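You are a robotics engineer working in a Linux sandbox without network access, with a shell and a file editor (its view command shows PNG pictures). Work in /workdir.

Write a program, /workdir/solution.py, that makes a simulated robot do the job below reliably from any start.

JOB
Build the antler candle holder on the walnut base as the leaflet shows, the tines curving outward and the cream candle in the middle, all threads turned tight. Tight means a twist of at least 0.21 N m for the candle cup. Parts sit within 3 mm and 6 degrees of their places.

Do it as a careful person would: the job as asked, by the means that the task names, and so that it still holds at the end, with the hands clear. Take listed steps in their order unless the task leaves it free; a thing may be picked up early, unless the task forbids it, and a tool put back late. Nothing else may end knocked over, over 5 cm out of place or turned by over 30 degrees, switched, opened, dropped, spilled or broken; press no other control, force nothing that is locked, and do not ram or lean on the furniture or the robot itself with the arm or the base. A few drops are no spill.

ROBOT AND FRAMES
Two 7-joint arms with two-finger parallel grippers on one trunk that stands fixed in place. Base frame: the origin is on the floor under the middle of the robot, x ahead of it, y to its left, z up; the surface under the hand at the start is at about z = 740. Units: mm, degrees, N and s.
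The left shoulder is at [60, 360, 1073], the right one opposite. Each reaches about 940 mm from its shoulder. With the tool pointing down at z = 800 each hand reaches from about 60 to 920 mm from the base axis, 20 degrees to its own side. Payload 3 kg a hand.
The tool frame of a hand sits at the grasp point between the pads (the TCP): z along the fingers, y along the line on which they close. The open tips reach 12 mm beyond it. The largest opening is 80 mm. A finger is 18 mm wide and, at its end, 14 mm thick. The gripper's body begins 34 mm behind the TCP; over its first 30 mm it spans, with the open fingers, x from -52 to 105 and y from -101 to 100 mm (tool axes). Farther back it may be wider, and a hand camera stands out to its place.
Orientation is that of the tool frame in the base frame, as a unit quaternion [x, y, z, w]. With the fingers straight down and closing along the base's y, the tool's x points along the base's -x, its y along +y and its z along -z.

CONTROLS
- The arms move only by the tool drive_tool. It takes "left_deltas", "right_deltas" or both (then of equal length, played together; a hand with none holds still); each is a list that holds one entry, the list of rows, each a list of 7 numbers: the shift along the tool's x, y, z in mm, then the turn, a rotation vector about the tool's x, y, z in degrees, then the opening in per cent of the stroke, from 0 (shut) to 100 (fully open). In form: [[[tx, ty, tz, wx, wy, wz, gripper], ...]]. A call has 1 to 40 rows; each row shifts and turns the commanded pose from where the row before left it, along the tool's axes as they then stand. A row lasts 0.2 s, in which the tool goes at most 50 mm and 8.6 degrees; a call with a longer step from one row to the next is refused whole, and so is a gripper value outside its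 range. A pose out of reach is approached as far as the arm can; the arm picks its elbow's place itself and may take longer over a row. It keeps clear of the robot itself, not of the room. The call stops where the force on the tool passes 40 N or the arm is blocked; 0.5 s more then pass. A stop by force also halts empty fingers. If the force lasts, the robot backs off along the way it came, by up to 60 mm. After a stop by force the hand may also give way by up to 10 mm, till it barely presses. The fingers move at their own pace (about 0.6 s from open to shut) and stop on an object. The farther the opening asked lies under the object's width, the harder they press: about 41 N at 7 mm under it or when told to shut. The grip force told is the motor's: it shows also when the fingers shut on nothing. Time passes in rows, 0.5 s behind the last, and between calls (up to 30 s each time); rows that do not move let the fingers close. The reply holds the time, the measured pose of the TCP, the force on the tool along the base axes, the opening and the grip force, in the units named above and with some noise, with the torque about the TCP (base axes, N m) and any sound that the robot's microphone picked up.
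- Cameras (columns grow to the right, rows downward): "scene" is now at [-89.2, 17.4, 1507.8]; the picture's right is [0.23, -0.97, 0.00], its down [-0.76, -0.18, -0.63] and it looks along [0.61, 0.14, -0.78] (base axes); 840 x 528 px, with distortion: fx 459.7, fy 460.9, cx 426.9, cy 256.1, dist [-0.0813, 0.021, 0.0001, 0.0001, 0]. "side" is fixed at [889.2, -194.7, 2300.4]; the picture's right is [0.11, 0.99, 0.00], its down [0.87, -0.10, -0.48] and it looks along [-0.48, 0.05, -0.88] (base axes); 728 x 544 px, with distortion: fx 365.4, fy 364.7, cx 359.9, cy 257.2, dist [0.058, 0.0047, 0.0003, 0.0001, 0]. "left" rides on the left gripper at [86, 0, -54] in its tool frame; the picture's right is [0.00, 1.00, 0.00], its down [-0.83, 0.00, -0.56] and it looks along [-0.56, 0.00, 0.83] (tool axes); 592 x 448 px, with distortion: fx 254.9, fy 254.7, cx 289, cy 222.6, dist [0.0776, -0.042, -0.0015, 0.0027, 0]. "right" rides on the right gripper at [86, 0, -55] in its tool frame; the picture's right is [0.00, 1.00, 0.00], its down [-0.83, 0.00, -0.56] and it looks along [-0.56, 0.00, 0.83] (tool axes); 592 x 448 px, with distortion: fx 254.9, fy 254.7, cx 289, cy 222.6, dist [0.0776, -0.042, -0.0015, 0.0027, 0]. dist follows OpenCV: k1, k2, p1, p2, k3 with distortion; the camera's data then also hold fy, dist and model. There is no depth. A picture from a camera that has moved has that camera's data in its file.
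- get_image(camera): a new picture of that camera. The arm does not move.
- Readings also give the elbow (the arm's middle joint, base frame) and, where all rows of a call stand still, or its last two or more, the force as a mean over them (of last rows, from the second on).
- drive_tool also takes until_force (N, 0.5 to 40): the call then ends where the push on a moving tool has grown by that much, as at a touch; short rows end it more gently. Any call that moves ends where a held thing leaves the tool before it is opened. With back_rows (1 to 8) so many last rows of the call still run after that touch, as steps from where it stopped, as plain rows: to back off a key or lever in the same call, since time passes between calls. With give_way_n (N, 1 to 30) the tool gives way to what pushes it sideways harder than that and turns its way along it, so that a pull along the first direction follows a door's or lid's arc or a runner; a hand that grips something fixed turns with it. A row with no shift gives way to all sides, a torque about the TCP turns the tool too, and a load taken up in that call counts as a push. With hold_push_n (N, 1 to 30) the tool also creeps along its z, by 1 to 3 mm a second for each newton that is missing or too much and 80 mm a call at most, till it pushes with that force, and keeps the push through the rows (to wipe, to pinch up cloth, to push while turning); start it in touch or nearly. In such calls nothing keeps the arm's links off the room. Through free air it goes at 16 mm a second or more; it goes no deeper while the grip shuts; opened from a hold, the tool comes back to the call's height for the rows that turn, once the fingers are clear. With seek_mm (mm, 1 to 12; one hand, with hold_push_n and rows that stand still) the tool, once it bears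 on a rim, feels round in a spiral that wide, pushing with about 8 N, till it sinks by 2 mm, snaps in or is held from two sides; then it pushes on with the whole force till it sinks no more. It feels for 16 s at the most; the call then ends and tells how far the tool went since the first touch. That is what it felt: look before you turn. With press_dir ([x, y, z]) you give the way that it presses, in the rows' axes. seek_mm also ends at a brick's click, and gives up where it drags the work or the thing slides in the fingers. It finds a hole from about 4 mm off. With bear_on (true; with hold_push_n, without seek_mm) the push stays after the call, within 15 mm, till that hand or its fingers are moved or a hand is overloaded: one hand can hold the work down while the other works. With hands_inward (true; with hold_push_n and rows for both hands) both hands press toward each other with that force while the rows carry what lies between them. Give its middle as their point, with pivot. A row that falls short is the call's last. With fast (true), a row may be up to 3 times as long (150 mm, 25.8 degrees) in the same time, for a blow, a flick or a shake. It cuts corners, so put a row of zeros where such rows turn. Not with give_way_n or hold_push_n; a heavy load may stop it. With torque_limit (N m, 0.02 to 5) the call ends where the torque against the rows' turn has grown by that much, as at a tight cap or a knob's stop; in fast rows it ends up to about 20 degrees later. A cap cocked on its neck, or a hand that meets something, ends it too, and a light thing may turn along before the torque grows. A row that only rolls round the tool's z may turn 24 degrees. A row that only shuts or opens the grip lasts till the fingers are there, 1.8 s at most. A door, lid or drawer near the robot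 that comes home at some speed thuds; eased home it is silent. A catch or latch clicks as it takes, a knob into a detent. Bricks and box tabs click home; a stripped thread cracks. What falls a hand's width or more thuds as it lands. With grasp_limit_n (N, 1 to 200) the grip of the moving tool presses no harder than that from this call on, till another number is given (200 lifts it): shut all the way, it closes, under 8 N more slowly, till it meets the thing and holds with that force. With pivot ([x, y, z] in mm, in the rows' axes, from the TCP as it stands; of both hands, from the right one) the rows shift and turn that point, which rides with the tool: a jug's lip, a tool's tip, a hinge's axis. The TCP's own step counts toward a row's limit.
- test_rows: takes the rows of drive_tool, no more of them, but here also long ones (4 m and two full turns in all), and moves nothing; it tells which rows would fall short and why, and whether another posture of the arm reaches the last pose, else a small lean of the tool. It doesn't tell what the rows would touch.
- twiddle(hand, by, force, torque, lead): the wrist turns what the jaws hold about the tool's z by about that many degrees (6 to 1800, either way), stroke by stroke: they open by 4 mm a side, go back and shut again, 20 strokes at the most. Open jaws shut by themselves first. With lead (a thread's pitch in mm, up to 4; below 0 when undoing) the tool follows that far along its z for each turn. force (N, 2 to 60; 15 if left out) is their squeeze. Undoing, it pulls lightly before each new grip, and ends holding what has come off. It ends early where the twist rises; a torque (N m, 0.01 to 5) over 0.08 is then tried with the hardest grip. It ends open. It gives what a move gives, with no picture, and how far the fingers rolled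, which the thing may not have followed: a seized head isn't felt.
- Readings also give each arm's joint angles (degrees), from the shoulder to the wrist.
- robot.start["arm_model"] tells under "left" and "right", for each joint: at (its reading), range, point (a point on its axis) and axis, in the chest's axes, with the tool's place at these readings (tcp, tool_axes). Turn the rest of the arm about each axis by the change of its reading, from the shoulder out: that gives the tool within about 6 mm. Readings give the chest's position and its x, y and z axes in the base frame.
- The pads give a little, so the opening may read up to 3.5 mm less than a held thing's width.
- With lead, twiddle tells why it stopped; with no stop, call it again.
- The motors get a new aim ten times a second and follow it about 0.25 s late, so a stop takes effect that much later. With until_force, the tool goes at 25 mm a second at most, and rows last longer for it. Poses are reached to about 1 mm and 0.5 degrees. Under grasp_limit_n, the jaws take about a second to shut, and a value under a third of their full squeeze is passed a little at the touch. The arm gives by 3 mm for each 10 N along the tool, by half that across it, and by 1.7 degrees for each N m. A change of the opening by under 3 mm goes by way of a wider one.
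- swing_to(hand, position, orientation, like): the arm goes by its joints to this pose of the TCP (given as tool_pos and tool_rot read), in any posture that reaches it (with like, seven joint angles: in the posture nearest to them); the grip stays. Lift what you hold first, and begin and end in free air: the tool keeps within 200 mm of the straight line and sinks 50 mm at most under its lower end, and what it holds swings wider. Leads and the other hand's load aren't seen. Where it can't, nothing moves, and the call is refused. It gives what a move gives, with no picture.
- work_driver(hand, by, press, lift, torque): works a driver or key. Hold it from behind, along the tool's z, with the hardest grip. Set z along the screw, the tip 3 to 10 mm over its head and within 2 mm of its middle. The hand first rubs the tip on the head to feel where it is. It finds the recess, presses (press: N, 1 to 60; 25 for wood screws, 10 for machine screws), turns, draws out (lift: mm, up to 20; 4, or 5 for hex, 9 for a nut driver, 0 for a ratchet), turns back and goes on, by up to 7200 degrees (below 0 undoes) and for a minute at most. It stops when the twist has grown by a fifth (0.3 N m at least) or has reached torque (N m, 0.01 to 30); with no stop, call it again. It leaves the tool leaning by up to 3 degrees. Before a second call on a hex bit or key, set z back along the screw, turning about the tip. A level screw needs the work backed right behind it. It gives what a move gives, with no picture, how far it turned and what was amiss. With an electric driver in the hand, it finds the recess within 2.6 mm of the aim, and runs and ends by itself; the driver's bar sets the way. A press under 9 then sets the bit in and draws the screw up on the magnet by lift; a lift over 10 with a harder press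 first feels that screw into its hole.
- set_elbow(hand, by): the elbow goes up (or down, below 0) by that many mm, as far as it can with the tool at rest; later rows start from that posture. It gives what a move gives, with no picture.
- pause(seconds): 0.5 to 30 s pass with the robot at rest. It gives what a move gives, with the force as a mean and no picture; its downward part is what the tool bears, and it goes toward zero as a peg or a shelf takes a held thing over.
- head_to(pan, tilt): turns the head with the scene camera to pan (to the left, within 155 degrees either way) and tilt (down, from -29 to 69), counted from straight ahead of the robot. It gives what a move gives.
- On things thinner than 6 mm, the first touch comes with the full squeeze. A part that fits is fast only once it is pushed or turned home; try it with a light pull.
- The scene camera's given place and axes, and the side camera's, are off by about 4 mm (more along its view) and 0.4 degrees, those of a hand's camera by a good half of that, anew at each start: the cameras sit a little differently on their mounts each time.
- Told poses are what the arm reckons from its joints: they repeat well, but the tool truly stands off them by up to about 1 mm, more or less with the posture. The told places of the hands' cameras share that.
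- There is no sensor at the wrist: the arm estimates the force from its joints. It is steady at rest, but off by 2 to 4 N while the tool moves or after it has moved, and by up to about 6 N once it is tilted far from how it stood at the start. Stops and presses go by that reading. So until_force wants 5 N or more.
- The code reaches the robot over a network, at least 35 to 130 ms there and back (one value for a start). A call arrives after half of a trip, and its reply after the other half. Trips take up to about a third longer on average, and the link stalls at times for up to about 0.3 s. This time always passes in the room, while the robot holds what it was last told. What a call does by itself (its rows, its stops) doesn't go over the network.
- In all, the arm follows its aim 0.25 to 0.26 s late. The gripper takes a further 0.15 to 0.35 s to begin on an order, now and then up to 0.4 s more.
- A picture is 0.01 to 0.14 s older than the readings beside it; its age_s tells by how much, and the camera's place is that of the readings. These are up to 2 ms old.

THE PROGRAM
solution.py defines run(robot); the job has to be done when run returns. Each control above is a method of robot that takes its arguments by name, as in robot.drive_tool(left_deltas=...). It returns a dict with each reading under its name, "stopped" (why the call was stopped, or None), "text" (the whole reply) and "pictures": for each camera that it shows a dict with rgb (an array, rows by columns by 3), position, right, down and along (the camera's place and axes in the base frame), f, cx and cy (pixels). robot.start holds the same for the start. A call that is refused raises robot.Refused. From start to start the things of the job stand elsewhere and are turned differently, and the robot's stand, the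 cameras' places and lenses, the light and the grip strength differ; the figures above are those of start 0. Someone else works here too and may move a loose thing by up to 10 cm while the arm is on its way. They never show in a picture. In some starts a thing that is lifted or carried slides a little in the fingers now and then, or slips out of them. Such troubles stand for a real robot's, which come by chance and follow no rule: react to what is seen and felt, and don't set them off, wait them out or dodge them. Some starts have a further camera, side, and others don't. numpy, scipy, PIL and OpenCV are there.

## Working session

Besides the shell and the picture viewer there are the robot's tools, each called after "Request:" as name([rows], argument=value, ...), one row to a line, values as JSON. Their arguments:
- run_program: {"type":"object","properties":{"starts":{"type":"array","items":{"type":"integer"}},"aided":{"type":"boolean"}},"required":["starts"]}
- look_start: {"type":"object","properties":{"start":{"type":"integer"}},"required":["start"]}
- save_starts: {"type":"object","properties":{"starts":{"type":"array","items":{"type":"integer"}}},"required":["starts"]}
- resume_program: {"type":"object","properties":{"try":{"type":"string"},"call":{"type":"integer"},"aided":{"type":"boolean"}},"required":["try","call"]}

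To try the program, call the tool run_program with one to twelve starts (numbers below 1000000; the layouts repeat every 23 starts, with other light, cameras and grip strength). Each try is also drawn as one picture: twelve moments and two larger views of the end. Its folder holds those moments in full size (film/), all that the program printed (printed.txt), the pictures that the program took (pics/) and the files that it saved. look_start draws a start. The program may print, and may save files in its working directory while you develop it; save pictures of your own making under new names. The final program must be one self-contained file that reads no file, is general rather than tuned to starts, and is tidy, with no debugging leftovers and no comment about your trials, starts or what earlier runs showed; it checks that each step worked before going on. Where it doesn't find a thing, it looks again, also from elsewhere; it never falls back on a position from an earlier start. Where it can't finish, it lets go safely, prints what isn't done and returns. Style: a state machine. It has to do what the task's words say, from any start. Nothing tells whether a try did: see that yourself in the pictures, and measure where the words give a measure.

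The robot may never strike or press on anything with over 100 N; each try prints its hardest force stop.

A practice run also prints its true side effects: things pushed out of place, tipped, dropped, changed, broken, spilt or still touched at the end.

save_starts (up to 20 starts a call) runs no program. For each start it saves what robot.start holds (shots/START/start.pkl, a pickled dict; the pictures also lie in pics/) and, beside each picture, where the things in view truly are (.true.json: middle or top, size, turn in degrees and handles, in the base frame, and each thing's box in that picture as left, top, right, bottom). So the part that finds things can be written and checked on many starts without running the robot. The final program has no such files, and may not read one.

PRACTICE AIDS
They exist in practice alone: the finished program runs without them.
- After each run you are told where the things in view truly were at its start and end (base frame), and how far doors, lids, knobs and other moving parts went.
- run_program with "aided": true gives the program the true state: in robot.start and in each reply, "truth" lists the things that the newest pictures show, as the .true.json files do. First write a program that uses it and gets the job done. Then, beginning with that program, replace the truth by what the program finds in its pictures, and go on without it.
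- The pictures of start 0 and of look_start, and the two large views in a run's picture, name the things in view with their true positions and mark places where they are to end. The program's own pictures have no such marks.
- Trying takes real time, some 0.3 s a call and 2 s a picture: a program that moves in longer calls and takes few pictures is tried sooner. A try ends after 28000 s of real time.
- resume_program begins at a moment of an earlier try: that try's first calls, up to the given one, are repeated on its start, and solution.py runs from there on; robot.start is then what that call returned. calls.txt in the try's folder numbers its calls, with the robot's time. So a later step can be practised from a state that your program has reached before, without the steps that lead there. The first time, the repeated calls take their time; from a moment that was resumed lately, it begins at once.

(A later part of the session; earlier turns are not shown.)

```bash
cd /workdir/dev; cat src/a_head.py src/b_shapes.py src/e_world.py
```

```text
"""Builds the antler candle holder on the walnut base, in the leaflet's order.

The left arm assembles. The right arm brings parts that are out of the left arm's reach and
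hands it the tines, which lie flat and have to be stood up. Everything is found with the two
hand cameras by fitting simple models of the parts to the pictures. The state machine is the
class Job at the end of the file.

Units are mm, degrees and N. A pose is a 4 x 4 matrix.
"""
import enum
import functools
import itertools
from dataclasses import dataclass
from typing import NamedTuple

import cv2
import numpy as np
from numpy.linalg import inv, norm
from scipy import ndimage
from scipy.optimize import least_squares
from scipy.spatial import ConvexHull, cKDTree
from scipy.spatial.transform import Rotation

# ----------------------------------------------------------------------------- geometry

X, Y, Z = np.eye(3)
TABLE = 740.0


def shift(offset):
    pose = np.eye(4)
    pose[:3, 3] = offset
    return pose


def turn(vector):
    """The pose that turns about a vector by as many degrees as the vector is long."""
    pose = np.eye(4)
    pose[:3, :3] = cv2.Rodrigues(np.radians(np.asarray(vector, float)))[0]
    return pose


def turn_of(pose):
    return Rotation.from_matrix(pose[:3, :3]).as_rotvec(degrees=True)


def unit(vector):
    return vector / np.sqrt((vector * vector).sum(-1, keepdims=True) + 1e-18)


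def angle(a, b):
    return np.degrees(np.arctan2(norm(np.cross(a, b)), np.dot(a, b)))


def heading(vector):
    return np.degrees(np.arctan2(vector[1], vector[0]))


def wrap(degrees):
    return (degrees + 180) % 360 - 180


def tip_over(a, b):
    """The shortest turn that takes direction a to direction b."""
    axis = np.cross(a, b)
    return turn(angle(a, b) * (unit(axis) if norm(axis) > 1e-9 else X))


def about(point, turning):
    """The same turn, made about a point."""
    return shift(point) @ turning @ shift(-np.asarray(point))


def apply(pose, points):
    return np.asarray(points) @ pose[:3, :3].T + pose[:3, 3]


def origin(pose):
    return pose[:3, 3].copy()


def ring(radius, z, count=24):
    a = np.linspace(0, 2 * np.pi, count, endpoint=False)
    return np.c_[radius * np.cos(a), radius * np.sin(a), np.full(count, float(z))]


def lathe(*profile):
    """Corners of a convex round body from its (radius, height) pairs."""
    return np.vstack([ring(radius, z) for radius, z in profile])


def board(length, width, *profile):
    """Corners of a rounded board; the profile is that of its corners, widest first."""
    half = np.array([length, width, 0]) / 2 - profile[0][0] * (X + Y)
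    return np.vstack([lathe(*profile) + half * (a, b, 0) for a in (-1, 1) for b in (-1, 1)])


def box(xs, ys, zs):
    return np.array(list(itertools.product(xs, ys, zs)), float)


def grid(xs, ys, z):
    """Points of a level grid, as an array of rows by columns by 3."""
    return np.stack([*np.meshgrid(xs, ys, indexing="ij"), np.full((len(xs), len(ys)), z)], -1)


def skin(corners, spacing=4.0):
    """Points spread over the surface of a convex body."""
    points = []
    for a, b, c in corners[ConvexHull(corners).simplices]:
        steps = np.linspace(0, 1, int(max(norm(b - a), norm(c - a)) / spacing * 1.5) + 2)
        u, v = (g.reshape(-1, 1) for g in np.meshgrid(steps, steps))
        points.append((a + u * (b - a) + v * (c - a))[(u + v).ravel() < 1.001])
    points = np.vstack(points)
    return points[np.unique(np.round(points / spacing), axis=0, return_index=True)[1]]


DOWN = turn(180 * Y)


# ----------------------------------------------------------------------------- the parts

class Kind:
    """The shape of a kind of part, with z along its axis as it is mounted.

    pieces are convex bodies as (colour, corners). marks are circles that are darker inside, as
    (centre, radius, 1 if it faces up or -1). heart is a point well inside, width what the jaws
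    read on it.
    """

    def __init__(self, name, pieces, heart, marks=(), width=0.0, spacing=4.0):
        self.name, self.pieces, self.marks, self.width = name, pieces, marks, width
        self.heart = np.array(heart, float)
        self.colour = pieces[0][0]
        self.corners = np.vstack([corners for _, corners in pieces])
        self.cloud = np.vstack([skin(corners, spacing) for _, corners in pieces])
        self.faces = [ConvexHull(corners).equations for _, corners in pieces]
        self.height = self.corners[:, 2].max()
        self.radius = norm(self.corners - self.heart, axis=1).max()


STUDS = np.array([(-100, 0, 87), (100, 0, 87), (0, 0, 113.0)])
HOLES = box((-50, 50), (-27, 27), (40,))
PEG_LENGTH = 18.0
# Along the tine from its shoulder to its tip: outward, up, radius.
TINE_LINE = np.array([(0, 0, 9.0), (0.6, 12, 8.8), (2.2, 24, 8.1), (5.4, 36, 7.3), (10.1, 47, 6.3),
                      (16.6, 57, 5.0), (24.2, 66, 3.4), (30.9, 73.4, 1.6)])


def tine_section(height):
    """The pose of the tine's cross-section at a height over its shoulder, and its radius."""
    out, up, radius = TINE_LINE.T
    slope = np.interp(height, up, np.r_[0, np.gradient(out, up)[1:]])
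    centre = np.interp(height, up, out) * X + height * Z
    thickness = np.interp(height, up, radius) if height >= 0 else 4.8
    return shift(centre) @ turn(np.degrees(np.arctan(slope)) * Y), thickness


def tine_pieces():
    rings = [apply(pose, ring(r, 0, 16)) for pose, r in map(tine_section, TINE_LINE[:, 1])]
    body = [("bone", np.vstack(pair)) for pair in zip(rings, rings[1:])]
    return body + [("bone", lathe((3.9, -PEG_LENGTH), (4.8, 1 - PEG_LENGTH), (4.8, 0)))]


def candle(name, colour):
    return Kind(name, [(colour, lathe((10, 0), (10.8, 1), (10.8, 67), (7.5, 73), (2, 77)))],
                heart=45 * Z, width=21.3)


BASE = Kind("base",
            [("wood", board(291, 95.8, (31.5, 7), (31.5, 35), (30, 38.5), (29.4, 2.1), (26.5, 40), (24.5, 0)))]
            + [("brass", lathe((3.9, 40), (3.9, top - 1), (3, top)) + x * X) for x, _, top in STUDS],
            heart=(20, 0, 38), marks=[(hole, 5.1, 1) for hole in HOLES])
RACK = Kind("rack", [("wood", board(216, 116, (3, 0), (3, 26)))], heart=24 * Z)
CROWN = Kind("crown", [("bone", lathe((16.5, 0), (23, 13), (16.5, 26)))], heart=15 * Z,
             marks=[(26.3 * Z, 4.4, 1), (26.3 * Z, 9.6, 1)], width=45)
SLEEVE = Kind("sleeve", [("bone", lathe((15, 0), (15, 34)))], heart=20 * Z,
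              marks=[(34.3 * Z, 4.4, 1), (34.3 * Z, 9.2, 1)], width=29.7)
PAN = Kind("pan", [("brass", lathe((21, 0), (24.5, 3), (28, 11)))], heart=(12, 0, 5),
           marks=[(3.3 * Z, 4.3, 1), (0 * Z, 4.3, -1)], width=54.5)
CUP = Kind("cup", [("brass", lathe((14, 11), (14, 30))), ("brass", lathe((15, 30), (15, 32))),
                   ("brass", lathe((9.5, 0), (9.5, 11)))],
           heart=21 * Z, marks=[(32 * Z, 11.8, 1)], width=29)
TINE = Kind("tine", tine_pieces(), heart=(2.9, 0, 24))
RED, CREAM = candle("red candle", "red"), candle("cream candle", "cream")


@dataclass(eq=False)
class Thing:
    """A part at a pose. What is below the height sunk, along its own axis, is in a hole."""

    kind: Kind
    pose: np.ndarray
    sunk: float = -np.inf

    @property
    def heart(self):
        return apply(self.pose, self.kind.heart)

    @property
    def axis(self):
        return self.pose[:3, 2]

    @property
    def fallen(self):
        """Whether it has to be stood up before it can be taken to its seat."""
        return self.kind is not TINE and self.axis[2] < 0.9

    @property
    def cloud(self):
        return apply(self.pose, self.kind.cloud)

    @property
    def pieces(self):
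        return [apply(self.pose, corners) for _, corners in self.kind.pieces]

    def moved(self, motion):
        return Thing(self.kind, motion @ self.pose, self.sunk)

    def pieces_before(self, point, eye):
        """The pieces that can come between the eye and what lies round a point."""
        own_point, own_eye = apply(inv(self.pose), [point, eye])
        for corners, faces in zip(self.pieces, self.kind.faces):
            facing = faces[np.argmax(faces @ np.r_[own_point, 1]), :3]
            if corners[:, 2].min() > point[2] or facing @ (own_eye - own_point) < 0:
                yield corners

    def overlap(self, other):
        """The share of this thing that coincides with the other."""
        if norm(self.heart - other.heart) > 200:
            return 0.0
        return np.mean(cKDTree(other.cloud).query(self.cloud[::3])[0] < 5)


def laid(kind, tilt, yaws, floor=TABLE, sunk=-np.inf):
    """A part resting on a floor with its heart over the origin, at each of several yaws."""
    things = [Thing(kind, turn(yaw * Z) @ tilt, sunk) for yaw in yaws]
    return [t.moved(shift(np.r_[-t.heart[:2], floor - apply(t.pose, kind.corners)[:, 2].min()]))
            for t in things]


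def tine_lying(roll):
    """How a tine lies on the table, rolled by some degrees from lying on its back."""
    return turn((93.9 + 14.1 * np.cos(np.radians(roll))) * X) @ turn((90 + roll) * Z)


# ----------------------------------------------------------------------------- the table

KIT = {BASE: 1, RACK: 1, RED: 2, CREAM: 1, PAN: 3, CUP: 3, SLEEVE: 3, CROWN: 1, TINE: 4}
CELL = 2.5
WALL_GAP = 16.5
LEAFLET_LEAN, LEAFLET_HEIGHT = 155.0, 270.0
CANDLE_DEPTH = 21.0
UPRIGHT = np.eye(4)
ON_ITS_SIDE, ON_ITS_BACK = (98.5, -98.5), (0, 35, -35)
FLAT_LEEWAY, FREE_LEEWAY = (4, 4, 0.1, 0, 0, 8), (6, 6, 8, 25, 25, 15)


def usual_rests(kind):
    """The ways a part is mostly found: (poses, leeway, the kind it is on or None for the table)."""
    rack_top, yaws = TABLE + RACK.height, range(0, 360, 15)
    if kind is TINE:
        for rolls in (ON_ITS_SIDE, ON_ITS_BACK):
            yield [rest for roll in rolls for rest in laid(TINE, tine_lying(roll), yaws)], FLAT_LEEWAY, None
        yield laid(TINE, UPRIGHT, yaws, rack_top - PEG_LENGTH, 0), FLAT_LEEWAY, RACK
        return
    if kind in (RED, CREAM):
        yield laid(kind, UPRIGHT, [0], rack_top - CANDLE_DEPTH, CANDLE_DEPTH), FLAT_LEEWAY, RACK
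    yield laid(kind, UPRIGHT, range(0, 180, 4) if kind in (BASE, RACK) else [0]), FLAT_LEEWAY, None


def fallen_rests(kind):
    """The usual ways, and those in which a part lies on the table after a fall."""
    yield from usual_rests(kind)
    if kind in (SLEEVE, CUP, RED, CREAM):
        yield laid(kind, turn(90 * X), range(0, 360, 15)), FLAT_LEEWAY, None
    if kind in (PAN, CUP):
        yield laid(kind, turn(180 * X), [0]), FLAT_LEEWAY, None


def odd_rests(kind):
    """All ways, with those in which a part leans on something or lies on it."""
    yield from fallen_rests(kind)
    if kind is TINE:
        tilts = [turn(pitch * X) @ tine_lying(roll) for pitch in (-45, -20, 0, 20, 45) for roll in ON_ITS_SIDE]
    else:
        tilts = [turn(pitch * X) for pitch in ((0, 30, 60) if kind in (PAN, CROWN) else (0, 65, 90, 115))]
    rests = [rest for tilt in tilts for rest in laid(kind, tilt, range(0, 360, 20))]
    for height in (8, 22, 36, 50):
        yield [rest.moved(shift((TABLE + height - rest.heart[2]) * Z)) for rest in rests], FREE_LEEWAY, None


def leaflet(front, back, sides):
    """A leaflet on its stand, as a wedge."""
    corners = np.vstack([box((front, back), sides, (0, 8)),
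                         box((front + LEAFLET_LEAN, back), sides, (LEAFLET_HEIGHT,))])
    return Thing(Kind("leaflet", [("paper", corners)], corners.mean(0), spacing=7.0), shift(TABLE * Z))


def height_cloud(places, heights):
    """Points on the top and the flanks of a height map."""
    lowest_beside = ndimage.minimum_filter(heights, 3)
    layers = [places[heights > 0] + np.outer(heights[heights > 0], Z)]
    for level in np.arange(6, heights.max(), 8.0):
        layers.append(places[(heights > level + 6) & (lowest_beside < level - 5)] + level * Z)
    return np.vstack(layers)


class World:
    """What is known of the table and of everything on it."""

    def __init__(self):
        self.standing = []
        self.built = []
        self.leaflets = []
        self.clutter = np.zeros((0, 3))
        self.places = self.green = self.usable = None
        self.back = self.edge = 0.0
        self.lengthwise = Y

    def of_kind(self, kind):
        return [thing for thing in self.standing if thing.kind is kind]

    @property
    def walls(self):
        """The x of the wall at the back and the y of the one at the left."""
        return np.array([self.back, self.edge + WALL_GAP])

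    @property
    def base(self):
        if not self.of_kind(BASE):
            raise Setback("the base is not to be seen")
        return self.of_kind(BASE)[0]

    @property
    def things(self):
        """Everything in the base frame; built holds the mounted parts in the walnut base's."""
        mounted = [part.moved(base.pose) for base in self.of_kind(BASE) for part in self.built]
        return self.standing + mounted + self.leaflets

    def besides(self, thing):
        return [other for other in self.things if other is not thing]

    def missing(self, kind):
        return KIT[kind] - sum(thing.kind is kind for thing in self.standing + self.built)

    def chart(self, views):
        """Finds the table's limits and the leaflets that lean at its back."""
        places = grid(np.arange(220, 1180, CELL), np.arange(-620, 900, CELL), TABLE)
        green = np.any([view.shows_table(places) for view in views], 0)
        x, y = places[..., 0], places[..., 1]
        self.edge = y[0, green[x[:, 0] < 800].mean(0) > 0.25].max()
        above = max(views, key=lambda view: view.pose[1, 3])
        strip = grid(np.arange(400, 900, CELL), self.edge + np.arange(-10, 10, 0.25), TABLE)
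        shown = above.shows_table(strip).sum(0)
        self.edge = strip[0, shown >= shown.max() / 2, 1].max()
        near, self.back = x[green.sum(1) > 30, 0][[0, -1]]
        on_table = (x > near) & (x < self.back - 10) & (y < self.edge)
        self.places, self.green, self.usable = places, green, on_table
        broad = cv2.morphologyEx((~green & (y < self.edge)).astype(np.uint8), cv2.MORPH_OPEN,
                                 np.ones((61, 61), np.uint8)) > 0
        fronts = np.where(broad | (x > self.back - 80), 0, x).max(0)
        labels, count = ndimage.label(fronts < self.back - 120)
        self.leaflets = [leaflet(np.percentile(fronts[span], 70) - 5, self.back, y[0, span][[0, -1]] + (-4, 4))
                         for span in (labels == label for label in range(1, count + 1))]

    def footprint(self, things, margin):
        """The cells of the table under these things and within a margin of them."""
        under = np.zeros(self.green.shape, np.uint8)
        for piece in (piece for thing in things for piece in thing.pieces):
            cells = np.round((piece - self.places[0, 0])[:, 1::-1] / CELL).astype(np.int32)
            cv2.fillConvexPoly(under, cv2.convexHull(cells), 1)
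        return cv2.distanceTransform(1 - under, cv2.DIST_L2, 3) <= margin / CELL

    def presence(self, thing, views):
        """How well the views bear out that a thing is still in its place; 1 if they don't show it."""
        others = self.besides(thing)
        near = [view for view in best_views(thing.heart, views, others)
                if norm(origin(view.pose) - thing.heart) < 2 * (view.pose[2, 3] - TABLE)]
        if not near:
            return 1.0
        masks = [view.open_to(thing.heart, others) for view in near]
        score, shown = likeness(thing, near, masks, box((-3, 0, 3), (-3, 0, 3), (0,)))
        return score.max() if shown.min() > 0.5 else 1.0

    def suspects(self, kind, views, ways, near=None):
        """Where the views may show a part that is not known yet: (confidence, thing), the best first."""
        found = []
        for rests, leeway, support in ways(kind) if self.missing(kind) else ():
            allowed = self.footprint(self.of_kind(support), 0) if support else self.usable
            bearers = (BASE, RACK) if leeway is FREE_LEEWAY else (support,)
            allowed = allowed & ~self.footprint([t for t in self.things if t.kind not in bearers], 0)
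            if near is not None:
                allowed &= norm((self.places - near)[..., :2], axis=2) < 70
            unlikely = 0.08 * (leeway is FREE_LEEWAY or rests[0].axis[2] < -0.9)
            found += [(confidence - unlikely, thing) for confidence, thing
                      in search(rests, views, self.places, allowed, self.things, leeway)]
        return sorted(found, key=lambda find: -find[0])

    def is_new(self, thing):
        return all(thing.overlap(other) < 0.45 for other in self.things)

    def find_missing(self, kind, views, ways, near=None):
        """Searches the views for those parts of a kind whose place is not known; tells whether it found any."""
        before = self.missing(kind)
        enough = {TINE: 0.54, BASE: max(0.42, 0.62 - 0.03 * len(self.built))}.get(kind, 0.62)
        for confidence, thing in self.suspects(kind, views, ways, near):
            if confidence > enough and self.missing(kind) and self.is_new(thing):
                if kind is BASE:
                    thing.pose = thing.pose @ turn(180 * (thing.pose[:3, 0] @ self.lengthwise < 0) * Z)
                    self.lengthwise = thing.pose[:3, 0]
                self.standing.append(thing)
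        if self.missing(kind) < before:
            self.find_missing(kind, views, ways, near)
        return self.missing(kind) < before

    def update(self, views, ways):
        """Takes in views of the whole table. What is doubtful, and the light rack, is searched for anew."""
        presence = {thing: self.presence(thing, views) for thing in self.standing}
        self.standing = [thing for thing in self.standing if presence[thing] > 0.2]
        for kind in KIT:
            doubtful = [thing for thing in self.of_kind(kind) if presence[thing] < 0.4 or kind is RACK]
            self.standing = [thing for thing in self.standing if thing not in doubtful]
            self.find_missing(kind, views, ways)
            self.standing += [thing for thing in doubtful if self.is_new(thing)][:self.missing(kind)]
        self.map_clutter(views)

    def map_clutter(self, views):
        """Takes whatever else hides the table for an obstacle, as tall as the views allow."""
        strange = self.usable & ~self.green & ~self.footprint(self.things, 8)
        strange = ndimage.binary_opening(ndimage.binary_fill_holes(strange), iterations=2)
        pieces = [piece for thing in self.things if thing not in self.leaflets for piece in thing.pieces]
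        known = [view.open - view.open_past(pieces) for view in views]
        heights = np.zeros(strange.shape)
        labels, count = ndimage.label(strange)
        breadth = 2 * CELL * ndimage.distance_transform_edt(strange)
        for blob in (labels == label for label in range(1, count + 1)):
            column, height = self.places[blob], 0.0
            while len(column) and height < 3 * breadth[blob].max() and breadth[blob].max() < 90:
                height += 10
                for view, mask in zip(views, known):
                    raised = column + height * Z
                    column = column[~view.shows_table(raised) & (view.read(mask, view.project(raised)) == 0)]
            heights[ndimage.binary_dilation(blob, iterations=2)] = height + 10 if height else LEAFLET_HEIGHT
        self.clutter = height_cloud(self.places[::3, ::3], heights[::3, ::3])

    def cloud(self, without=None):
        return np.vstack([self.clutter] + [thing.cloud for thing in self.besides(without)])

    def relief(self, without=None):
        """For each cell of the table, the height of what stands on it."""
        heights = np.zeros(self.green.shape)
        points = self.cloud(without) - self.places[0, 0]
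        cells = np.round(points[:, :2] / CELL).astype(int).clip(0, np.subtract(heights.shape, 1))
        np.maximum.at(heights, tuple(cells.T), points[:, 2] + 0.1)
        return ndimage.grey_closing(heights, 5)

    def lookup(self, cells):
        """A function that reads a map of the table at any places."""
        cells = np.float32(cells)
        return lambda places: View.read(cells, (places - self.places[0, 0])[..., 1::-1] / CELL)

    def room(self, without=None, height=0.0):
        """A function that tells how far places are from the walls and from all that is over a height."""
        taken = (self.places[..., :2] > self.walls).any(2) | (self.relief(without) > height)
        distance = ndimage.distance_transform_edt
        return self.lookup(CELL * (distance(~taken) - distance(taken) + taken))

    def sieve(self, without):
        """A function that tells roughly which of many poses are in reach and leave room for the hand's body."""
        relief = self.lookup(self.relief(without))

        def clear(poses):
            axes = poses[:, :3, 2]
            knuckles = poses[:, :3, 3] - WRIST_BACK * axes - SHOULDERS[:, None]
            stretches = np.hypot((knuckles * axes).sum(2), norm(np.cross(knuckles, axes), axis=2) - WRIST_ASIDE)
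            kept = np.flatnonzero(stretches.min(0) < LONGEST_STRETCH)
            for point in BODY_EDGES:
                at = poses[kept, :3] @ np.r_[point, 1]
                kept = kept[(at[:, 2] > TABLE + 1 + relief(at)) & (at[:, :2] < self.walls - 1.5).all(1)]
            return kept

        return clear

    def free_spots(self, least):
        """Places on the open table that have this much room all round, and the room they have."""
        spots = self.places[::8, ::8][ndimage.binary_erosion(self.usable[::8, ::8], iterations=4)]
        return [(spot, room) for spot, room in zip(spots, self.room()(spots)) if room > least]
```

```bash
cd /workdir/dev; cat src/f_plan.py
```

```text
# ----------------------------------------------------------------------------- planning

LOOK_BACK = 55.0
TIP_CLEARANCE, TIGHT_PLAY, PAN_FLOOR = 1.5, 7.0, 3.0
LEANS = (0, 15, -15, 30, -28, 45, -42, 58)
GRIP_HEIGHTS = {CROWN: [17], SLEEVE: [25], PAN: [10], CUP: [26], RED: [60], CREAM: [60],
                TINE: [11, 24, 38, 52, -9]}
MOST_SKEW = {CROWN: 15, SLEEVE: 26, PAN: 3, CUP: 16, RED: 7, CREAM: 7, TINE: 72}
TAKE_HEIGHT = 50.0
# The tilts at which a part comes to rest, from how far off it settles there, and what that costs.
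RESTING_TILTS = {TINE: [(90, 90, 0), (-90, 90, 0)],
                 **dict.fromkeys((PAN, CROWN), [(0, 88, 0), (180, 60, 100)]),
                 **dict.fromkeys((SLEEVE, CUP, RED, CREAM), [(0, 10, 0), (90, 30, 14), (-90, 30, 14), (180, 20, 40)])}


@dataclass(eq=False)
class Seat:
    """Where a part ends, in the walnut base's frame, and how far it slides in to get there."""

    kind: Kind
    pose: np.ndarray
    depth: float


@dataclass
class Mounting:
    """A part that is being put in its seat.

    place is its pose in the walnut base's frame, hold the tool's pose in the part's, and width what
    the jaws read on it. doubts counts the returns to the seat since it was last felt there.
    """

    place: np.ndarray
    hold: np.ndarray
    width: float
    askew: float = 0.0
    turned: float = 0.0
    doubts: int = 0
    felt_again: bool = False

    @property
    def opening(self):
        return min(OPEN, self.width + 14)


def leaflet_steps():
    """The leaflet's steps in order. Within a step the middle comes last, as it stands highest."""
    def on_studs(kinds, height, depth):
        return [Seat(kind, shift(stud + (height - STUDS[0, 2]) * Z), depth) for kind, stud in zip(kinds, STUDS)]

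    return ([Seat(CROWN, shift(40 * Z), 73)] + on_studs([SLEEVE] * 3, 40, 47)
            + on_studs([PAN] * 3, 74, 13) + on_studs([CUP] * 3, 76.5, 10.5)
            + [Seat(TINE, shift(hole) @ turn(90 * np.sign(hole[1]) * Z), PEG_LENGTH) for hole in HOLES]
            + on_studs([RED, RED, CREAM], 90.5, 18))


@dataclass(eq=False)
class Grasp:
    """A way to take a thing.

    hold is the tool's pose in the thing's frame, width what the jaws will read, play how much
    wider than needed they come, and short how far the TCP stays off the thing's axis.
    """

    thing: Thing
    hold: np.ndarray
    width: float
    play: float = 16.0
    short: tuple = (0.0, 0.0, 0.0)

    @property
    def back(self):
        """The way from the grasp to the pose that the hand looks and comes from."""
        _, across, ahead = (self.thing.pose @ self.hold)[:3, :3].T
        return LOOK_BACK * unit(Z - across[2] * across - 0.5 * ahead)

    def opening(self):
        own = apply(inv(self.hold), self.thing.kind.cloud) + self.short
        back = self.back @ (self.thing.pose @ self.hold)[:3, :3]
        own = np.vstack([own - share * back for share in (0, 0.1, 0.2)])
        between = own[(abs(own[:, 0]) < 11) & (own[:, 2] < 12)]
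        return max(self.width, 2 * abs(between[:, 1]).max(initial=0)) + self.play

    @property
    def pose(self):
        """The tool's pose, raised as far as the fingertips need to clear the table."""
        pose = self.thing.pose @ self.hold @ shift(np.negative(self.short))
        tips = apply(pose, hand_corners(round(self.opening))[:16 * len(FINGER_BOXES)])
        return shift(max(0, TABLE + TIP_CLEARANCE - tips[:, 2].min()) * Z) @ pose

    @property
    def stations(self):
        pose, back = self.pose, self.back
        return [(shift(share * back) @ pose, self.opening) for share in (0, 1, 0.3, 0.6)]

    def squared(self, tool):
        """The thing as it will lie once the jaws of a tool at this pose have lined it up."""
        middle, across = origin(self.thing.pose @ self.hold), tool[:3, 1]
        axis = self.thing.axis
        if self.thing.kind is TINE:
            axis = (self.thing.pose @ tine_section(origin(self.hold)[2])[0])[:3, 2]
        return self.thing.moved(shift((origin(tool) - middle) @ across * across)
                                @ about(middle, tip_over(axis, axis - axis @ across * across)))

    @property
    def flaw(self):
        """The cost of a thing that lies off the pads' middle; infinite if it can't be gripped."""
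        pose = self.pose
        x, y, z = origin(inv(pose) @ self.thing.pose @ self.hold)
        if (abs(x) > 7 or abs(y) > 3 or z > 9 or self.opening > OPEN
                or gap_to(BODY_BOXES, pose, self.thing.cloud, 2.0) < 2):
            return np.inf
        cost = 0.6 * max(0, abs(x) - 3) + 0.8 * max(0, z - 5)
        if self.thing.kind is TINE:
            ends = apply(inv(pose) @ self.thing.pose, TINE.corners)[:, 0]
            return cost if min(ends.max(), -ends.min()) > 20 * abs(self.hold[2, 1]) - 2 else np.inf
        return cost + min(resting_leans(self.thing.kind, self.hold[2, :3]), default=[np.inf])[0]


@dataclass(eq=False)
class Nudge:
    """A way to push a thing along a vector with a fingertip; it is planned like a grasp."""

    thing: Thing
    start: np.ndarray
    opening: float
    way: np.ndarray

    @property
    def pose(self):
        """The tool's pose before the push; start has it counted from the thing's heart."""
        return shift(self.thing.heart * (1, 1, 0)) @ self.start

    @property
    def back(self):
        return LOOK_BACK * unit(Z - 0.5 * self.start[:3, 2])

    @property
    def stations(self):
        offsets = [0 * Z, self.back, self.back / 2, self.way + self.back,
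                   *np.linspace(self.way, 0 * Z, int(norm(self.way) / 15) + 1, endpoint=False)]
        return ((shift(offset) @ self.pose, self.opening) for offset in offsets)

    @property
    def flaw(self):
        """Infinite if the hand would come down on the thing."""
        boxes = hand_boxes(self.opening) if self.opening else BODY_BOXES
        return 0.0 if gap_to(boxes, self.pose, self.thing.cloud, 1.0) > 0 else np.inf


def sections(thing, heights=None):
    """Yields (cost, pose, width) for the cross-sections at which a thing may be gripped."""
    if thing.kind is PAN and thing.fallen:
        heights = [PAN.height / 2]
    for rank, height in enumerate(heights or GRIP_HEIGHTS[thing.kind]):
        section, radius = tine_section(height) if thing.kind is TINE else (shift(height * Z), thing.kind.width / 2)
        yield 0.4 * rank ** 2, thing.pose @ section, 2 * radius


def plain_grasps(thing, heights=None, leans=LEANS):
    """Yields (cost, grasp) for the ways to close level jaws squarely across a thing's axis."""
    for cost, section, width in sections(thing, heights):
        axis = section[:3, 2]
        for yaw in range(0, 360, 15) if abs(axis[2]) > 0.99 else heading(axis) + np.array([0, 180]):
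            for lean, play in itertools.product(leans, (16, 8)):
                pose = shift(origin(section)) @ turn(yaw * Z) @ DOWN @ turn(lean * Y)
                yield cost + 0.1 * abs(lean) + (16 - play) / 4, Grasp(thing, inv(thing.pose) @ pose, width, play)


@functools.cache
def slanted_tools():
    """Orientations of the tool of any yaw that lean and tilt sideways as well, evenly spread."""
    shares = (np.arange(40000)[:, None] * (0.819173, 0.671044, 0.549700)) % 1
    tools = np.tile(np.eye(4), (len(shares), 1, 1))
    tools[:, :3, :3] = Rotation.from_euler("ZXY", shares * (360, 76, 104) - (0, 38, 41), degrees=True).as_matrix()
    return DOWN @ tools


def cramped_grasps(thing, world):
    """Yields (cost, grasp) for grasps with the jaws askew or just the fingertips, for tight spots."""
    tools, clear = slanted_tools(), world.sieve(thing)
    shorts = np.resize([(0, 0, 0), (0, 0, 6), (4, 0, 3), (-4, 0, 3), (0, 0, 3)], (len(tools), 3))
    for cost, section, width in sections(thing):
        skews = np.degrees(np.arcsin(abs(tools[:, :3, 1] @ section[:3, 2]).clip(0, 1))) / MOST_SKEW[thing.kind]
        costs = cost + 3 + 10 * (1 + tools[:, 2, 2]) + 14 * skews ** 2
        poses = shift(origin(section) + 2 * Z) @ tools
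        poses[:, :3, 3] -= np.einsum("nij,nj->ni", tools[:, :3, :3], shorts)
        place = inv(thing.pose) @ shift(origin(section))
        for i in itertools.islice((i for i in clear(poses) if skews[i] < 1), 1000):
            yield costs[i], Grasp(thing, place @ tools[i], width, TIGHT_PLAY, shorts[i])


def tightness(thing, low_room, high_room):
    """A rough measure of how much room and reach a hand lacks for the best plain grasp of a thing."""
    lacks = []
    for _, section, width in itertools.islice(sections(thing), 4):
        axis, middle = section[:3, 2], origin(section)
        across = ring(1, 0) if abs(axis[2]) > 0.9 else unit(np.cross(axis, Z))[None]
        sides = np.stack([across, -across])
        fingers = (14 - low_room(middle + (width / 2 + 12) * sides)).clip(0).max(0)
        body = (40 - high_room(middle + np.vstack([40 * sides, 85 * sides]))).clip(0).max(0)
        beyond = norm((middle - SHOULDERS)[:, :2], axis=1).min() - 720
        lacks.append((2 * fingers + body).min() + 0.4 * max(0, beyond))
    return min(lacks)


def pushed(thing, handle, direction, room):
    """Yields (way, thing) as a point of a thing is pushed on, till it jams or has turned far."""
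    points, turned = thing.cloud[::9], 0.0
    least = np.minimum(room(points), 0)

    def motion(step):
        return shift((*step[:2], 0)) @ about(handle, turn(step[2] * Z))

    def misses(step):
        moved = apply(motion(step), points)
        return np.r_[0.02 * (moved - points).ravel(), step[:2] - 10 * direction[:2],
                     np.minimum(room(moved) - least, 0)]

    for length in range(10, 130, 10):
        step = least_squares(misses, np.zeros(3), ftol=1e-3).x
        turned += step[2]
        if step[:2] @ direction[:2] < 7 or abs(turned) > 45 or room(handle) < 8:
            return
        thing, points, handle = thing.moved(motion(step)), apply(motion(step), points), apply(motion(step), handle)
        yield length * direction, thing


def handles(thing):
    """Yields (point, direction, floor) for the places at which fingertips can push a thing.

    A pan is taken along from its middle, with the fingertips inside its rim.
    """
    cloud = thing.cloud * (1, 1, 0)
    for direction in ring(1, 0):
        if thing.kind is PAN and thing.axis[2] > 0:
            yield origin(thing.pose) * (1, 1, 0), direction, PAN_FLOOR
            continue
        beside = (cloud - cloud.mean(0)) @ np.cross(Z, direction)
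        for offset in np.arange(beside.min() + 5, beside.max(), 12) if thing.kind is TINE else [0]:
            lane = cloud[abs(beside - offset) < 13]
            point = lane[np.argmin(lane @ direction)]
            if angle(cloud[norm(cloud - point, axis=1) < 14].mean(0) - point, direction) < 50:
                yield point + (offset - beside[np.argmin(norm(cloud - point, axis=1))]) * np.cross(Z, direction), direction, 0.0


@functools.cache
def tiptoes(opening):
    """The slanted tools with their lowest fingertip just over the origin, and points of their fingertips."""
    tools = slanted_tools()
    if opening:
        tools = tools[abs(tools[:, 2, 1]) > 0.25]
    corners = hand_corners(opening)[:16 * len(FINGER_BOXES)]
    ends = corners[corners[:, 2] > 0]
    points = np.vstack([corners] + [ends - back * Z for back in range(2, 19, 2)]) @ tools[:, :3, :3].swapaxes(1, 2)
    lowest = points[..., 2:].min(1, keepdims=True)
    toes = np.mean(points * (1, 1, 0), 1, where=points[..., 2:] < lowest + 5.5, keepdims=True)
    toes += (lowest - TIP_CLEARANCE) * Z
    tools = tools.copy()
    tools[:, :3, 3] = -toes[:, 0]
    fits = (tools[:, 2, :3] @ BODY_EDGES.T).min(1) + tools[:, 2, 3] > 3
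    return tools[fits], np.float32(points - toes)[fits]


def pushers(thing, handle, way, floor, clear):
    """Yields (cost, nudge) for the ways to push along a vector with a fingertip behind a handle."""
    top = thing.cloud[:, 2].max() - TABLE
    if thing.kind is TINE:
        top = 0.7 * (thing.cloud[norm((thing.cloud - handle)[:, :2], axis=1) < 16, 2].max() - TABLE)
    for opening in (0, OPEN):
        tools, points = tiptoes(opening)
        leads = np.max(points @ np.float32(unit(way)), 1, where=points[..., 2] < top - floor, initial=0)
        poses = shift(handle + (TABLE + floor) * Z) @ tools
        poses[:, :3, 3] -= np.outer(np.minimum(0, leads - 17) if floor else leads + 1.5, unit(way))
        kept = clear(poses)
        for i in kept[clear(shift(way) @ poses[kept])][:700]:
            yield (8 * (1 + tools[i, 2, 2]) + 0.3 * leads[i] + opening / 30,
                   Nudge(thing, shift(thing.heart * (-1, -1, 0)) @ poses[i], opening, way))


def nudges(thing, world):
    """Yields lists of (cost, nudge), one for each push that leaves a thing in a better place; the best first."""
    rooms, clear = (world.room(thing), world.room(thing, 42.0)), world.sieve(thing)
    before, pushes = tightness(thing, *rooms), []
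    for handle, direction, floor in handles(thing):
        if rooms[0](handle - 12 * direction) > 9:
            safe = itertools.takewhile(lambda end: end[1].heart[1] < max(world.edge - 30, thing.heart[1] - 1),
                                       pushed(thing, handle, direction, rooms[0]))
            ends = sorted((tightness(end, *rooms) + 0.1 * norm(way), norm(way)) for way, end in safe)
            pushes += [(lack, handle, (length + 3) * direction, floor)
                       for lack, length in ends[:4:3] if lack < before - 3]
    for _, *push in sorted(pushes, key=lambda push: push[0]):
        yield list(pushers(thing, *push, clear))


def tine_takes(tine):
    """Yields (cost, grasp) for the ways to take a tine from its tip, so that its peg is free."""
    section, radius = tine_section(TAKE_HEIGHT)
    for slant, spin in itertools.product((26, 16, 6), (0, 180)):
        hold = shift(origin(section)) @ turn(slant * Y) @ turn(spin * Z) @ DOWN
        yield 0.1 * (26 - slant), Grasp(tine, hold, 2 * radius + 1, 14)


def mounting_grasps(thing):
    """The grasps with which a thing can go straight to its seat."""
    if thing.axis[2] < 0.9:
        return []
    return tine_takes(thing) if thing.kind is TINE else plain_grasps(thing, leans=[0])


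def offering_grasps(thing):
    """The grasps with which a lying tine can be held out to the other hand, tip first."""
    if thing.kind is not TINE or abs(thing.axis[2]) > 0.4:
        return []
    return [(cost, grasp) for cost, grasp in plain_grasps(thing, GRIP_HEIGHTS[TINE][:1], [0])
            if grasp.pose[:3, 0] @ thing.axis < 0]


def resting_leans(kind, axis):
    """Yields (cost, lean) for the leans of the tool at which a part with this axis in it can be let go."""
    for tilt, leeway, cost in RESTING_TILTS[kind]:
        best = wrap(heading((-axis[2], axis[0])) + tilt)
        for lean in {min(max(best, -back), most) for back, most in ((60, 80), (45, 70), (36, 60), (28, 45), (28, 30))}:
            if abs(best - lean) <= leeway:
                yield cost + 0.4 * abs(best - lean) + 0.5 * max(0, -40 - lean, lean - 58), lean


def resting_poses(held):
    """Yields (cost, thing) for the ways to leave a held part over the origin, nearly as it rests."""
    for cost, lean in resting_leans(held.kind, held.axis):
        for rest in laid(held.kind, DOWN @ turn(lean * Y) @ held.pose, range(0, 360, 30)):
            lift = max(0, TABLE + 7 - apply(rest.pose @ inv(held.pose), BODY_EDGES)[:, 2].min())
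            yield cost + lift, rest.moved(shift(lift * Z))


def mounting_poses(seat, base, held):
    """Yields (cost, pose) for the tool's poses that put a held part in its seat."""
    for yaw in [0] if held.kind is TINE else range(0, 360, 15):
        pose = base.pose @ seat.pose @ turn(yaw * Z) @ inv(held.pose)
        yield 3 * abs(pose[:3, 0] @ base.pose[:3, 0]), pose


def drop_height(seat, held):
    """How far over its seat a part has to be let go, lest the stud meet the palm."""
    return max(0.0, seat.depth - origin(held.pose)[2] - 29)


def mounting_stations(seat, held, pose, opening):
    return [(shift(height * Z) @ pose, opening) for height in (drop_height(seat, held), seat.depth + 25)]


def overhead(x, y, yaw=0.0, height=370.0):
    """The tool's pose that puts the hand's camera over a place, looking steeply down."""
    tool = turn(yaw * Z) @ turn(15 * Y) @ DOWN
    return shift((x, y, TABLE + height) - apply(tool, origin(CAMERA_MOUNT))) @ tool


def facing(point, distance, yaw, lean):
    """The tool's pose from which the hand's camera looks straight at a point."""
    tool = turn(yaw * Z) @ DOWN @ turn(lean * Y)
    return shift(point - apply(tool @ CAMERA_MOUNT, distance * Z)) @ tool
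```

```bash
cd /workdir/dev; sed -n 1,330p src/g_job.py
```

```text
# ----------------------------------------------------------------------------- the job

ATTEMPTS_A_STEP = 25
BASE_LEEWAY, SEAT_LEEWAY = (5, 5, 0.1, 0, 0, 4), (1, 1, 2, 0.3, 0.3, 8)
MOST_ASKEW = 3.8
# Where to try for the hole, along and across the jaws, when a part lands on its rim.
POKES = sorted(itertools.product((0, -2, 2, -4, 4, -6, 6), (0, 1.5, -1.5, 3, -3)),
               key=lambda poke: np.hypot(poke[0] / 1.8, poke[1] - 0.4))[:27]
THREAD_PITCH, THREAD_LENGTH, THREAD_TURN = 1.25, 5.6, 1480.0
LONG_STROKE, SHORT_STROKE = 213.0, 60.0
FULL_TWIST, LEAST_TWIST = 0.45, 0.3


class State(enum.Enum):
    WAKE = enum.auto()
    SURVEY = enum.auto()
    CHOOSE = enum.auto()
    SEEK = enum.auto()
    NUDGE = enum.auto()
    PICK = enum.auto()
    SET_DOWN = enum.auto()
    HAND_OVER = enum.auto()
    MOUNT = enum.auto()
    INSERT = enum.auto()
    PRESS = enum.auto()
    SCREW = enum.auto()
    CHECK = enum.auto()
    REGRIP = enum.auto()
    RECOVER = enum.auto()
    FINISH = enum.auto()
    END = enum.auto()


DETOURS = {State.MOUNT: 0, State.HAND_OVER: 5, State.SET_DOWN: 20, State.NUDGE: 20}


class Job:
    """The state machine. Each state is the method of its name, which returns the next state."""

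    def __init__(self, robot):
        self.robot = robot
        self.left, self.right = Arm(robot, "left"), Arm(robot, "right")
        self.world = World()
        self.seats = leaflet_steps()
        self.arm = self.grasp = self.purpose = self.mounting = None
        self.views, self.failed_poses = [], []
        self.to_inspect = {}
        self.attempts_left = ATTEMPTS_A_STEP

    def run(self):
        state = State.WAKE
        while state is not State.END:
            try:
                state = getattr(self, state.name.lower())()
            except (Setback, self.robot.Refused, ValueError, IndexError) as trouble:
                print(f"{state.name}: {trouble}")
                self.attempts_left -= 1
                state = State.END if state is State.FINISH else State.RECOVER

    @property
    def target(self):
        """Where the part that is being mounted is to end."""
        return self.world.base.pose @ self.mounting.place

    @property
    def entered(self):
        """How far the held part has gone into its seat."""
        return self.seats[0].depth - (self.left.load.pose - self.target)[2, 3]

    # ------------------------------------------------------------------------- moving

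    def other(self, arm):
        return self.right if arm is self.left else self.left

    def parking(self, arm):
        if arm is self.left:
            return shift((440, self.world.edge - 170, TABLE + 260)) @ DOWN
        return shift((390, -520, TABLE + 280)) @ DOWN

    def obstacles(self, arm, without=None, other_pose=None):
        """What an arm has to avoid, with the other hand where it is or at a given pose."""
        other = self.other(arm)
        pose = other.pose if other_pose is None else other_pose
        limbs = [centre + radius * BALL for centre, radius in zip(other.posture(pose).limbs, LIMB_RADII)]
        hand = apply(pose, hand_cloud(round(other.width)))
        return Obstacles(arm, np.vstack([self.world.cloud(without), hand, *limbs]), self.world.walls)

    def alone(self, arm, without=None):
        """What an arm has to avoid once the other one is parked."""
        return self.obstacles(arm, without, self.parking(self.other(arm)))

    def travel(self, arm, goal, opening=None):
        """Takes an arm to a pose. Empty jaws are narrowed before the way, or widened after it."""
        if opening is not None and opening < arm.opening:
            arm.jaws(opening)
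        obstacles, way = self.obstacles(arm), inv(arm.aim) @ goal
        if not (norm(origin(way)) < 90 and norm(turn_of(way)) < 20 and obstacles.straight_is_free(arm.aim, goal, 5)):
            route = obstacles.route(goal, 18) or obstacles.route(goal, 7)
            if route is None:
                raise Setback(f"the {arm.name} arm has no free way")
            out, into, joints = route
            if not np.allclose(out[-1], arm.aim):
                arm.go(*out[1:])
            if joints is None:
                arm.go(into[0])
            else:
                arm.swing(into[0], joints)
            for corner in into[1:-1]:
                arm.go(corner)
        if norm(origin(arm.aim) - origin(goal)) + angle(arm.aim[:3, 0], goal[:3, 0]) > 3:
            arm.go(goal)
        if opening is not None and opening > arm.opening:
            arm.jaws(opening)

    def park(self, arm):
        if norm(origin(arm.pose) - origin(self.parking(arm))) > 15:
            self.travel(arm, self.parking(arm))

    def park_both(self):
        for arm in sorted((self.left, self.right), key=lambda arm: -norm(origin(arm.pose - self.parking(arm)))):
            self.park(arm)

    # ------------------------------------------------------------------------- looking

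    def sweep(self):
        """Takes both cameras over the table and returns each arm's snapshots."""
        edge = self.world.edge
        tour = [(overhead(430, edge - 410), overhead(430, edge - 830)),
                (overhead(680, edge - 410), overhead(680, edge - 830)),
                (overhead(680, edge - 170), overhead(680, edge - 620)),
                (overhead(780, edge - 45, -90), overhead(430, edge - 620)),
                (overhead(520, edge - 45, -90),)]
        snapshots = {self.left: [], self.right: []}
        for stop in tour:
            goals = dict(zip(snapshots, stop))
            for arm, goal in goals.items():
                while arm.strain(goal) > 6 and goal[0, 3] > 400:
                    goal[0, 3] -= 10
            if stop is tour[0] and self.world.standing:
                for arm in (self.right, self.left):
                    self.travel(arm, goals[arm], OPEN)
            else:
                go_together({arm: [goal] for arm, goal in goals.items()})
            for arm in goals:
                snapshots[arm].append(arm.snapshot())
        return snapshots

    def take_in(self, views, ways):
        """Brings what is known of the table up to date with views of all of it."""
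        self.views, self.to_inspect = views, {}
        self.world.update(views, ways)

    def close_views(self, arm, point, count):
        """Yields views of a place, each from another side, with the arm going from one to the next."""
        self.park(self.other(arm))
        obstacles, eyes = self.obstacles(arm), []
        poses = [facing(point, distance, yaw, lean) for distance in (210, 270)
                 for yaw in range(0, 360, 30) for lean in (15, -10)]

        def cost(pose):
            sameness = sum(max(0, 120 - norm(origin(pose @ CAMERA_MOUNT) - eye)) for eye in eyes)
            return norm(origin(pose) - point) / 30 + norm(turn_of(inv(arm.pose) @ pose)) / 40 + sameness / 10

        for _ in range(count):
            pose, _ = cheapest([(cost(pose), pose) for pose in poses], lambda pose: obstacles.cost([(pose, OPEN)]))
            if pose is None:
                return
            self.travel(arm, pose, OPEN)
            eyes.append(origin(pose @ CAMERA_MOUNT))
            yield arm.look()

    def look_for(self, kind, point, arm):
        """Looks at a place from close by; tells whether a part of this kind was found there."""
        views = []
        for view in self.close_views(arm, point, 3):
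            views.append(view)
            if self.world.find_missing(kind, views, fallen_rests if len(views) < 3 else odd_rests, point):
                return True
        return False

    def find_base(self, view, pivot, added=()):
        """Measures the base afresh, perhaps with a part added; it may have turned about a pivot."""
        world, trials = self.world, []
        base, held = world.base, [self.left.load] if self.left.held else []
        for yaw in (0, 4, -4, 8, -8, 13, -13, 19, -19):
            trial = base.moved(about(pivot, turn(yaw * Z)))
            others = ([thing for thing in world.standing if thing is not base] + held
                      + [part.moved(trial.pose) for part in (*world.built, *added)])
            trials.append((fit(trial, [view], BASE_LEEWAY, others, reach=10.0), trial))
            if trials[-1][0] > 0.6:
                break
        agreement, trial = max(trials, key=lambda pair: pair[0])
        if agreement < 0.38:
            raise Setback("the base is not where it was")
        base.pose = shift((TABLE - trial.pose[2, 3]) * Z) @ trial.pose

    def see_mounted(self, part, view):
        """How well a view bears out that a part is in its seat, and how it sits there."""
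        world = self.world
        self.find_base(view, origin(self.target), [part])
        place = world.base.pose @ part.pose
        yaws = (0, 8, -8, 16, -16, 26, -26) if part.kind is TINE else [0]
        agreement, seen = best_fit([Thing(part.kind, place @ turn(yaw * Z), part.sunk) for yaw in yaws],
                                   [view], SEAT_LEEWAY, world.things, frame=place)
        score, _ = likeness(seen, [view], [view.open_to(seen.heart, world.things)])
        return (agreement + score[0]) / 2, seen

    def gauge(self, arm, view):
        """Sees whether the held part has slid in the fingers, and by how much."""
        if abs(arm.width - arm.held_width) > 5:
            raise Setback(f"the {arm.held.kind.name} has turned in the fingers")
        expected = arm.held.moved(view.tool)
        slides = [expected.moved(shift(slide * Z)) for slide in (0, -6, 6, -12)]
        agreement, part = best_fit(slides, [view], (1, 1, 3, 0.5, 0.5, 0), frame=view.tool, reach=7.0, doubt=0.15)
        if agreement > 0.4 and norm(part.heart - expected.heart) > 3:
            arm.held = part.moved(inv(view.tool))

    # ------------------------------------------------------------------------- choosing

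    def distrust(self, grasp):
        """The extra cost of a grasp that is like those that went wrong."""
        return 8 * sum(np.allclose(grasp.pose, pose, atol=(0.3, 0.3, 0.3, 15)) for pose in self.failed_poses)

    def best_mounting(self, held, opening):
        """The best pose of the left tool for putting a held part in the next seat, and its cost."""
        seat, obstacles = self.seats[0], self.alone(self.left)
        return cheapest(mounting_poses(seat, self.world.base, held),
                        lambda pose: obstacles.cost(mounting_stations(seat, held, pose, opening)))

    def best_of(self, ways):
        """The best (arm, purpose, grasp) and its cost, of ways given as (arm, purpose, grasps)."""
        obstacles, room = functools.cache(self.alone), functools.cache(self.world.room)

        def cost(option):
            arm, purpose, grasp = option
            if arm.strain(grasp.pose) == np.inf or (total := grasp.flaw) == np.inf:
                return np.inf
            total += obstacles(arm, grasp.thing).cost(grasp.stations) + self.distrust(grasp)
            if total < np.inf and purpose is State.MOUNT and grasp.thing.kind is TINE:
                total += self.best_mounting(Thing(TINE, inv(grasp.hold)), grasp.opening)[1]
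            if total < np.inf and purpose is State.SET_DOWN and grasp.play == TIGHT_PLAY:
                before, after = (room(grasp.thing)(t.cloud).min() for t in (grasp.thing, grasp.squared(grasp.pose)))
                total += max(0, min(before, 0) - after)
            return total

        return cheapest([(own + DETOURS[purpose], (arm, purpose, grasp))
                         for arm, purpose, grasps in ways for own, grasp in grasps], cost)

    def arms_near(self, thing):
        return [arm for arm in (self.left, self.right) if norm(thing.heart - arm.shoulder) < 980]

    def relays(self, things, cramped):
        """The ways to take one of these things in order to set it down elsewhere."""
        for thing in things:
            grasps = [*plain_grasps(thing), *(cramped_grasps(thing, self.world) if cramped else ())]
            yield from ((arm, State.SET_DOWN, grasps) for arm in self.arms_near(thing))

    def ways_to(self, things):
        """Yields the ways to get one of these things on its way: the simple ones, then last resorts."""
        ways = [(self.left, State.MOUNT, list(mounting_grasps(thing))) for thing in things]
        ways += [(self.right, State.HAND_OVER, offering_grasps(thing)) for thing in things]
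        yield [*ways, *self.relays(things, cramped=False)], DETOURS[State.SET_DOWN] + 14
        ways += self.relays(things, cramped=True)
        yield ways, DETOURS[State.SET_DOWN] + (45 if any(thing.fallen for thing in things) else 20)
        for thing in things:
            for push in nudges(thing, self.world):
                yield [(arm, State.NUDGE, push) for arm in self.arms_near(thing)], np.inf
        yield ways, np.inf
        for thing in things:
            neighbours = [other for other in self.world.standing if other.kind in GRIP_HEIGHTS
                          and other not in things and norm(other.heart - thing.heart) < 230]
            for other in sorted(neighbours, key=lambda other: norm(other.heart - thing.heart) - 2 * other.heart[2]):
                yield self.relays([other], cramped=True), np.inf

    def best_place(self, arm):
        """The grasp with which to leave the held part on the table, so that it can go on from there."""
        held = arm.held
        rests = list(resting_poses(held))
        handy = np.array([450, self.world.edge - 540, TABLE])
        own, takers = self.alone(arm), self.alone(self.right if held.kind is TINE else self.left)
        spots = [(0.02 * norm(spot - handy) + 0.15 * max(0, 90 - room), spot)
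                 for spot, room in self.world.free_spots(55 if held.kind is TINE else 45)]
        options = [(cost + unrest + norm(turn_of(inv(arm.load.pose) @ rest.pose)) / 60,
                    Grasp(rest.moved(shift(spot * (1, 1, 0))), inv(held.pose), arm.width))
                   for cost, spot in sorted(spots, key=lambda pair: pair[0])[:200:8] for unrest, rest in rests]

        def cost(grasp):
            total = own.cost(grasp.stations) + self.distrust(grasp)
            if total < np.inf:
                takes = (offering_grasps(grasp.thing) if held.kind is TINE
                         else mounting_grasps(grasp.thing) or plain_grasps(grasp.thing))
                total += min(30, cheapest(takes, lambda take: take.flaw + takers.cost(take.stations), 3)[1])
            return total

        return cheapest(options, cost, 12)[0]

    def best_meeting(self):
        """Where the right hand holds its tine out, and the grasp with which the left one takes it."""
        takes = [(cost + self.best_mounting(Thing(TINE, inv(grasp.hold)), grasp.opening)[1], grasp)
                 for cost, grasp in tine_takes(self.right.held)]
        offers = [shift(place) @ turn(yaw * Z) @ turn(-tilt * Y) @ DOWN
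                  for place in box((480, 560, 640), (-120, -40, 40), TABLE + np.array([130, 190, 250]))
                  for yaw in (90, 65, 45) for tilt in (60, 45)]
        tine, rights = self.right.held.pose, self.alone(self.right)

        def cost(option):
            offer, take = option
            total = rights.cost([(offer, 40), (offer @ shift(-70 * Z), 40)])
            if total < np.inf:
                stations = [(offer @ tine @ take.hold @ shift(-back * Z), take.opening) for back in (0, 25, LOOK_BACK)]
                total += self.obstacles(self.left, other_pose=offer).cost(stations)
            return total

        return cheapest([(own + 0.01 * norm(origin(offer) - origin(self.right.pose)) + self.right.strain(offer)
                          + self.left.strain(offer @ tine @ take.hold), (offer, take))
                         for offer in offers for own, take in takes], cost, 20)[0]

    # ------------------------------------------------------------------------- the states

    def wake(self):
        """Finds the table's limits, calibrates the cameras and takes the first look round."""
        first = self.left.snapshot()
        self.left.calibrate([first])
        self.world.chart([self.left.develop(first)])
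        views = []
        for arm, snapshots in self.sweep().items():
            arm.calibrate(snapshots)
            views += [arm.develop(snapshot) for snapshot in snapshots]
```

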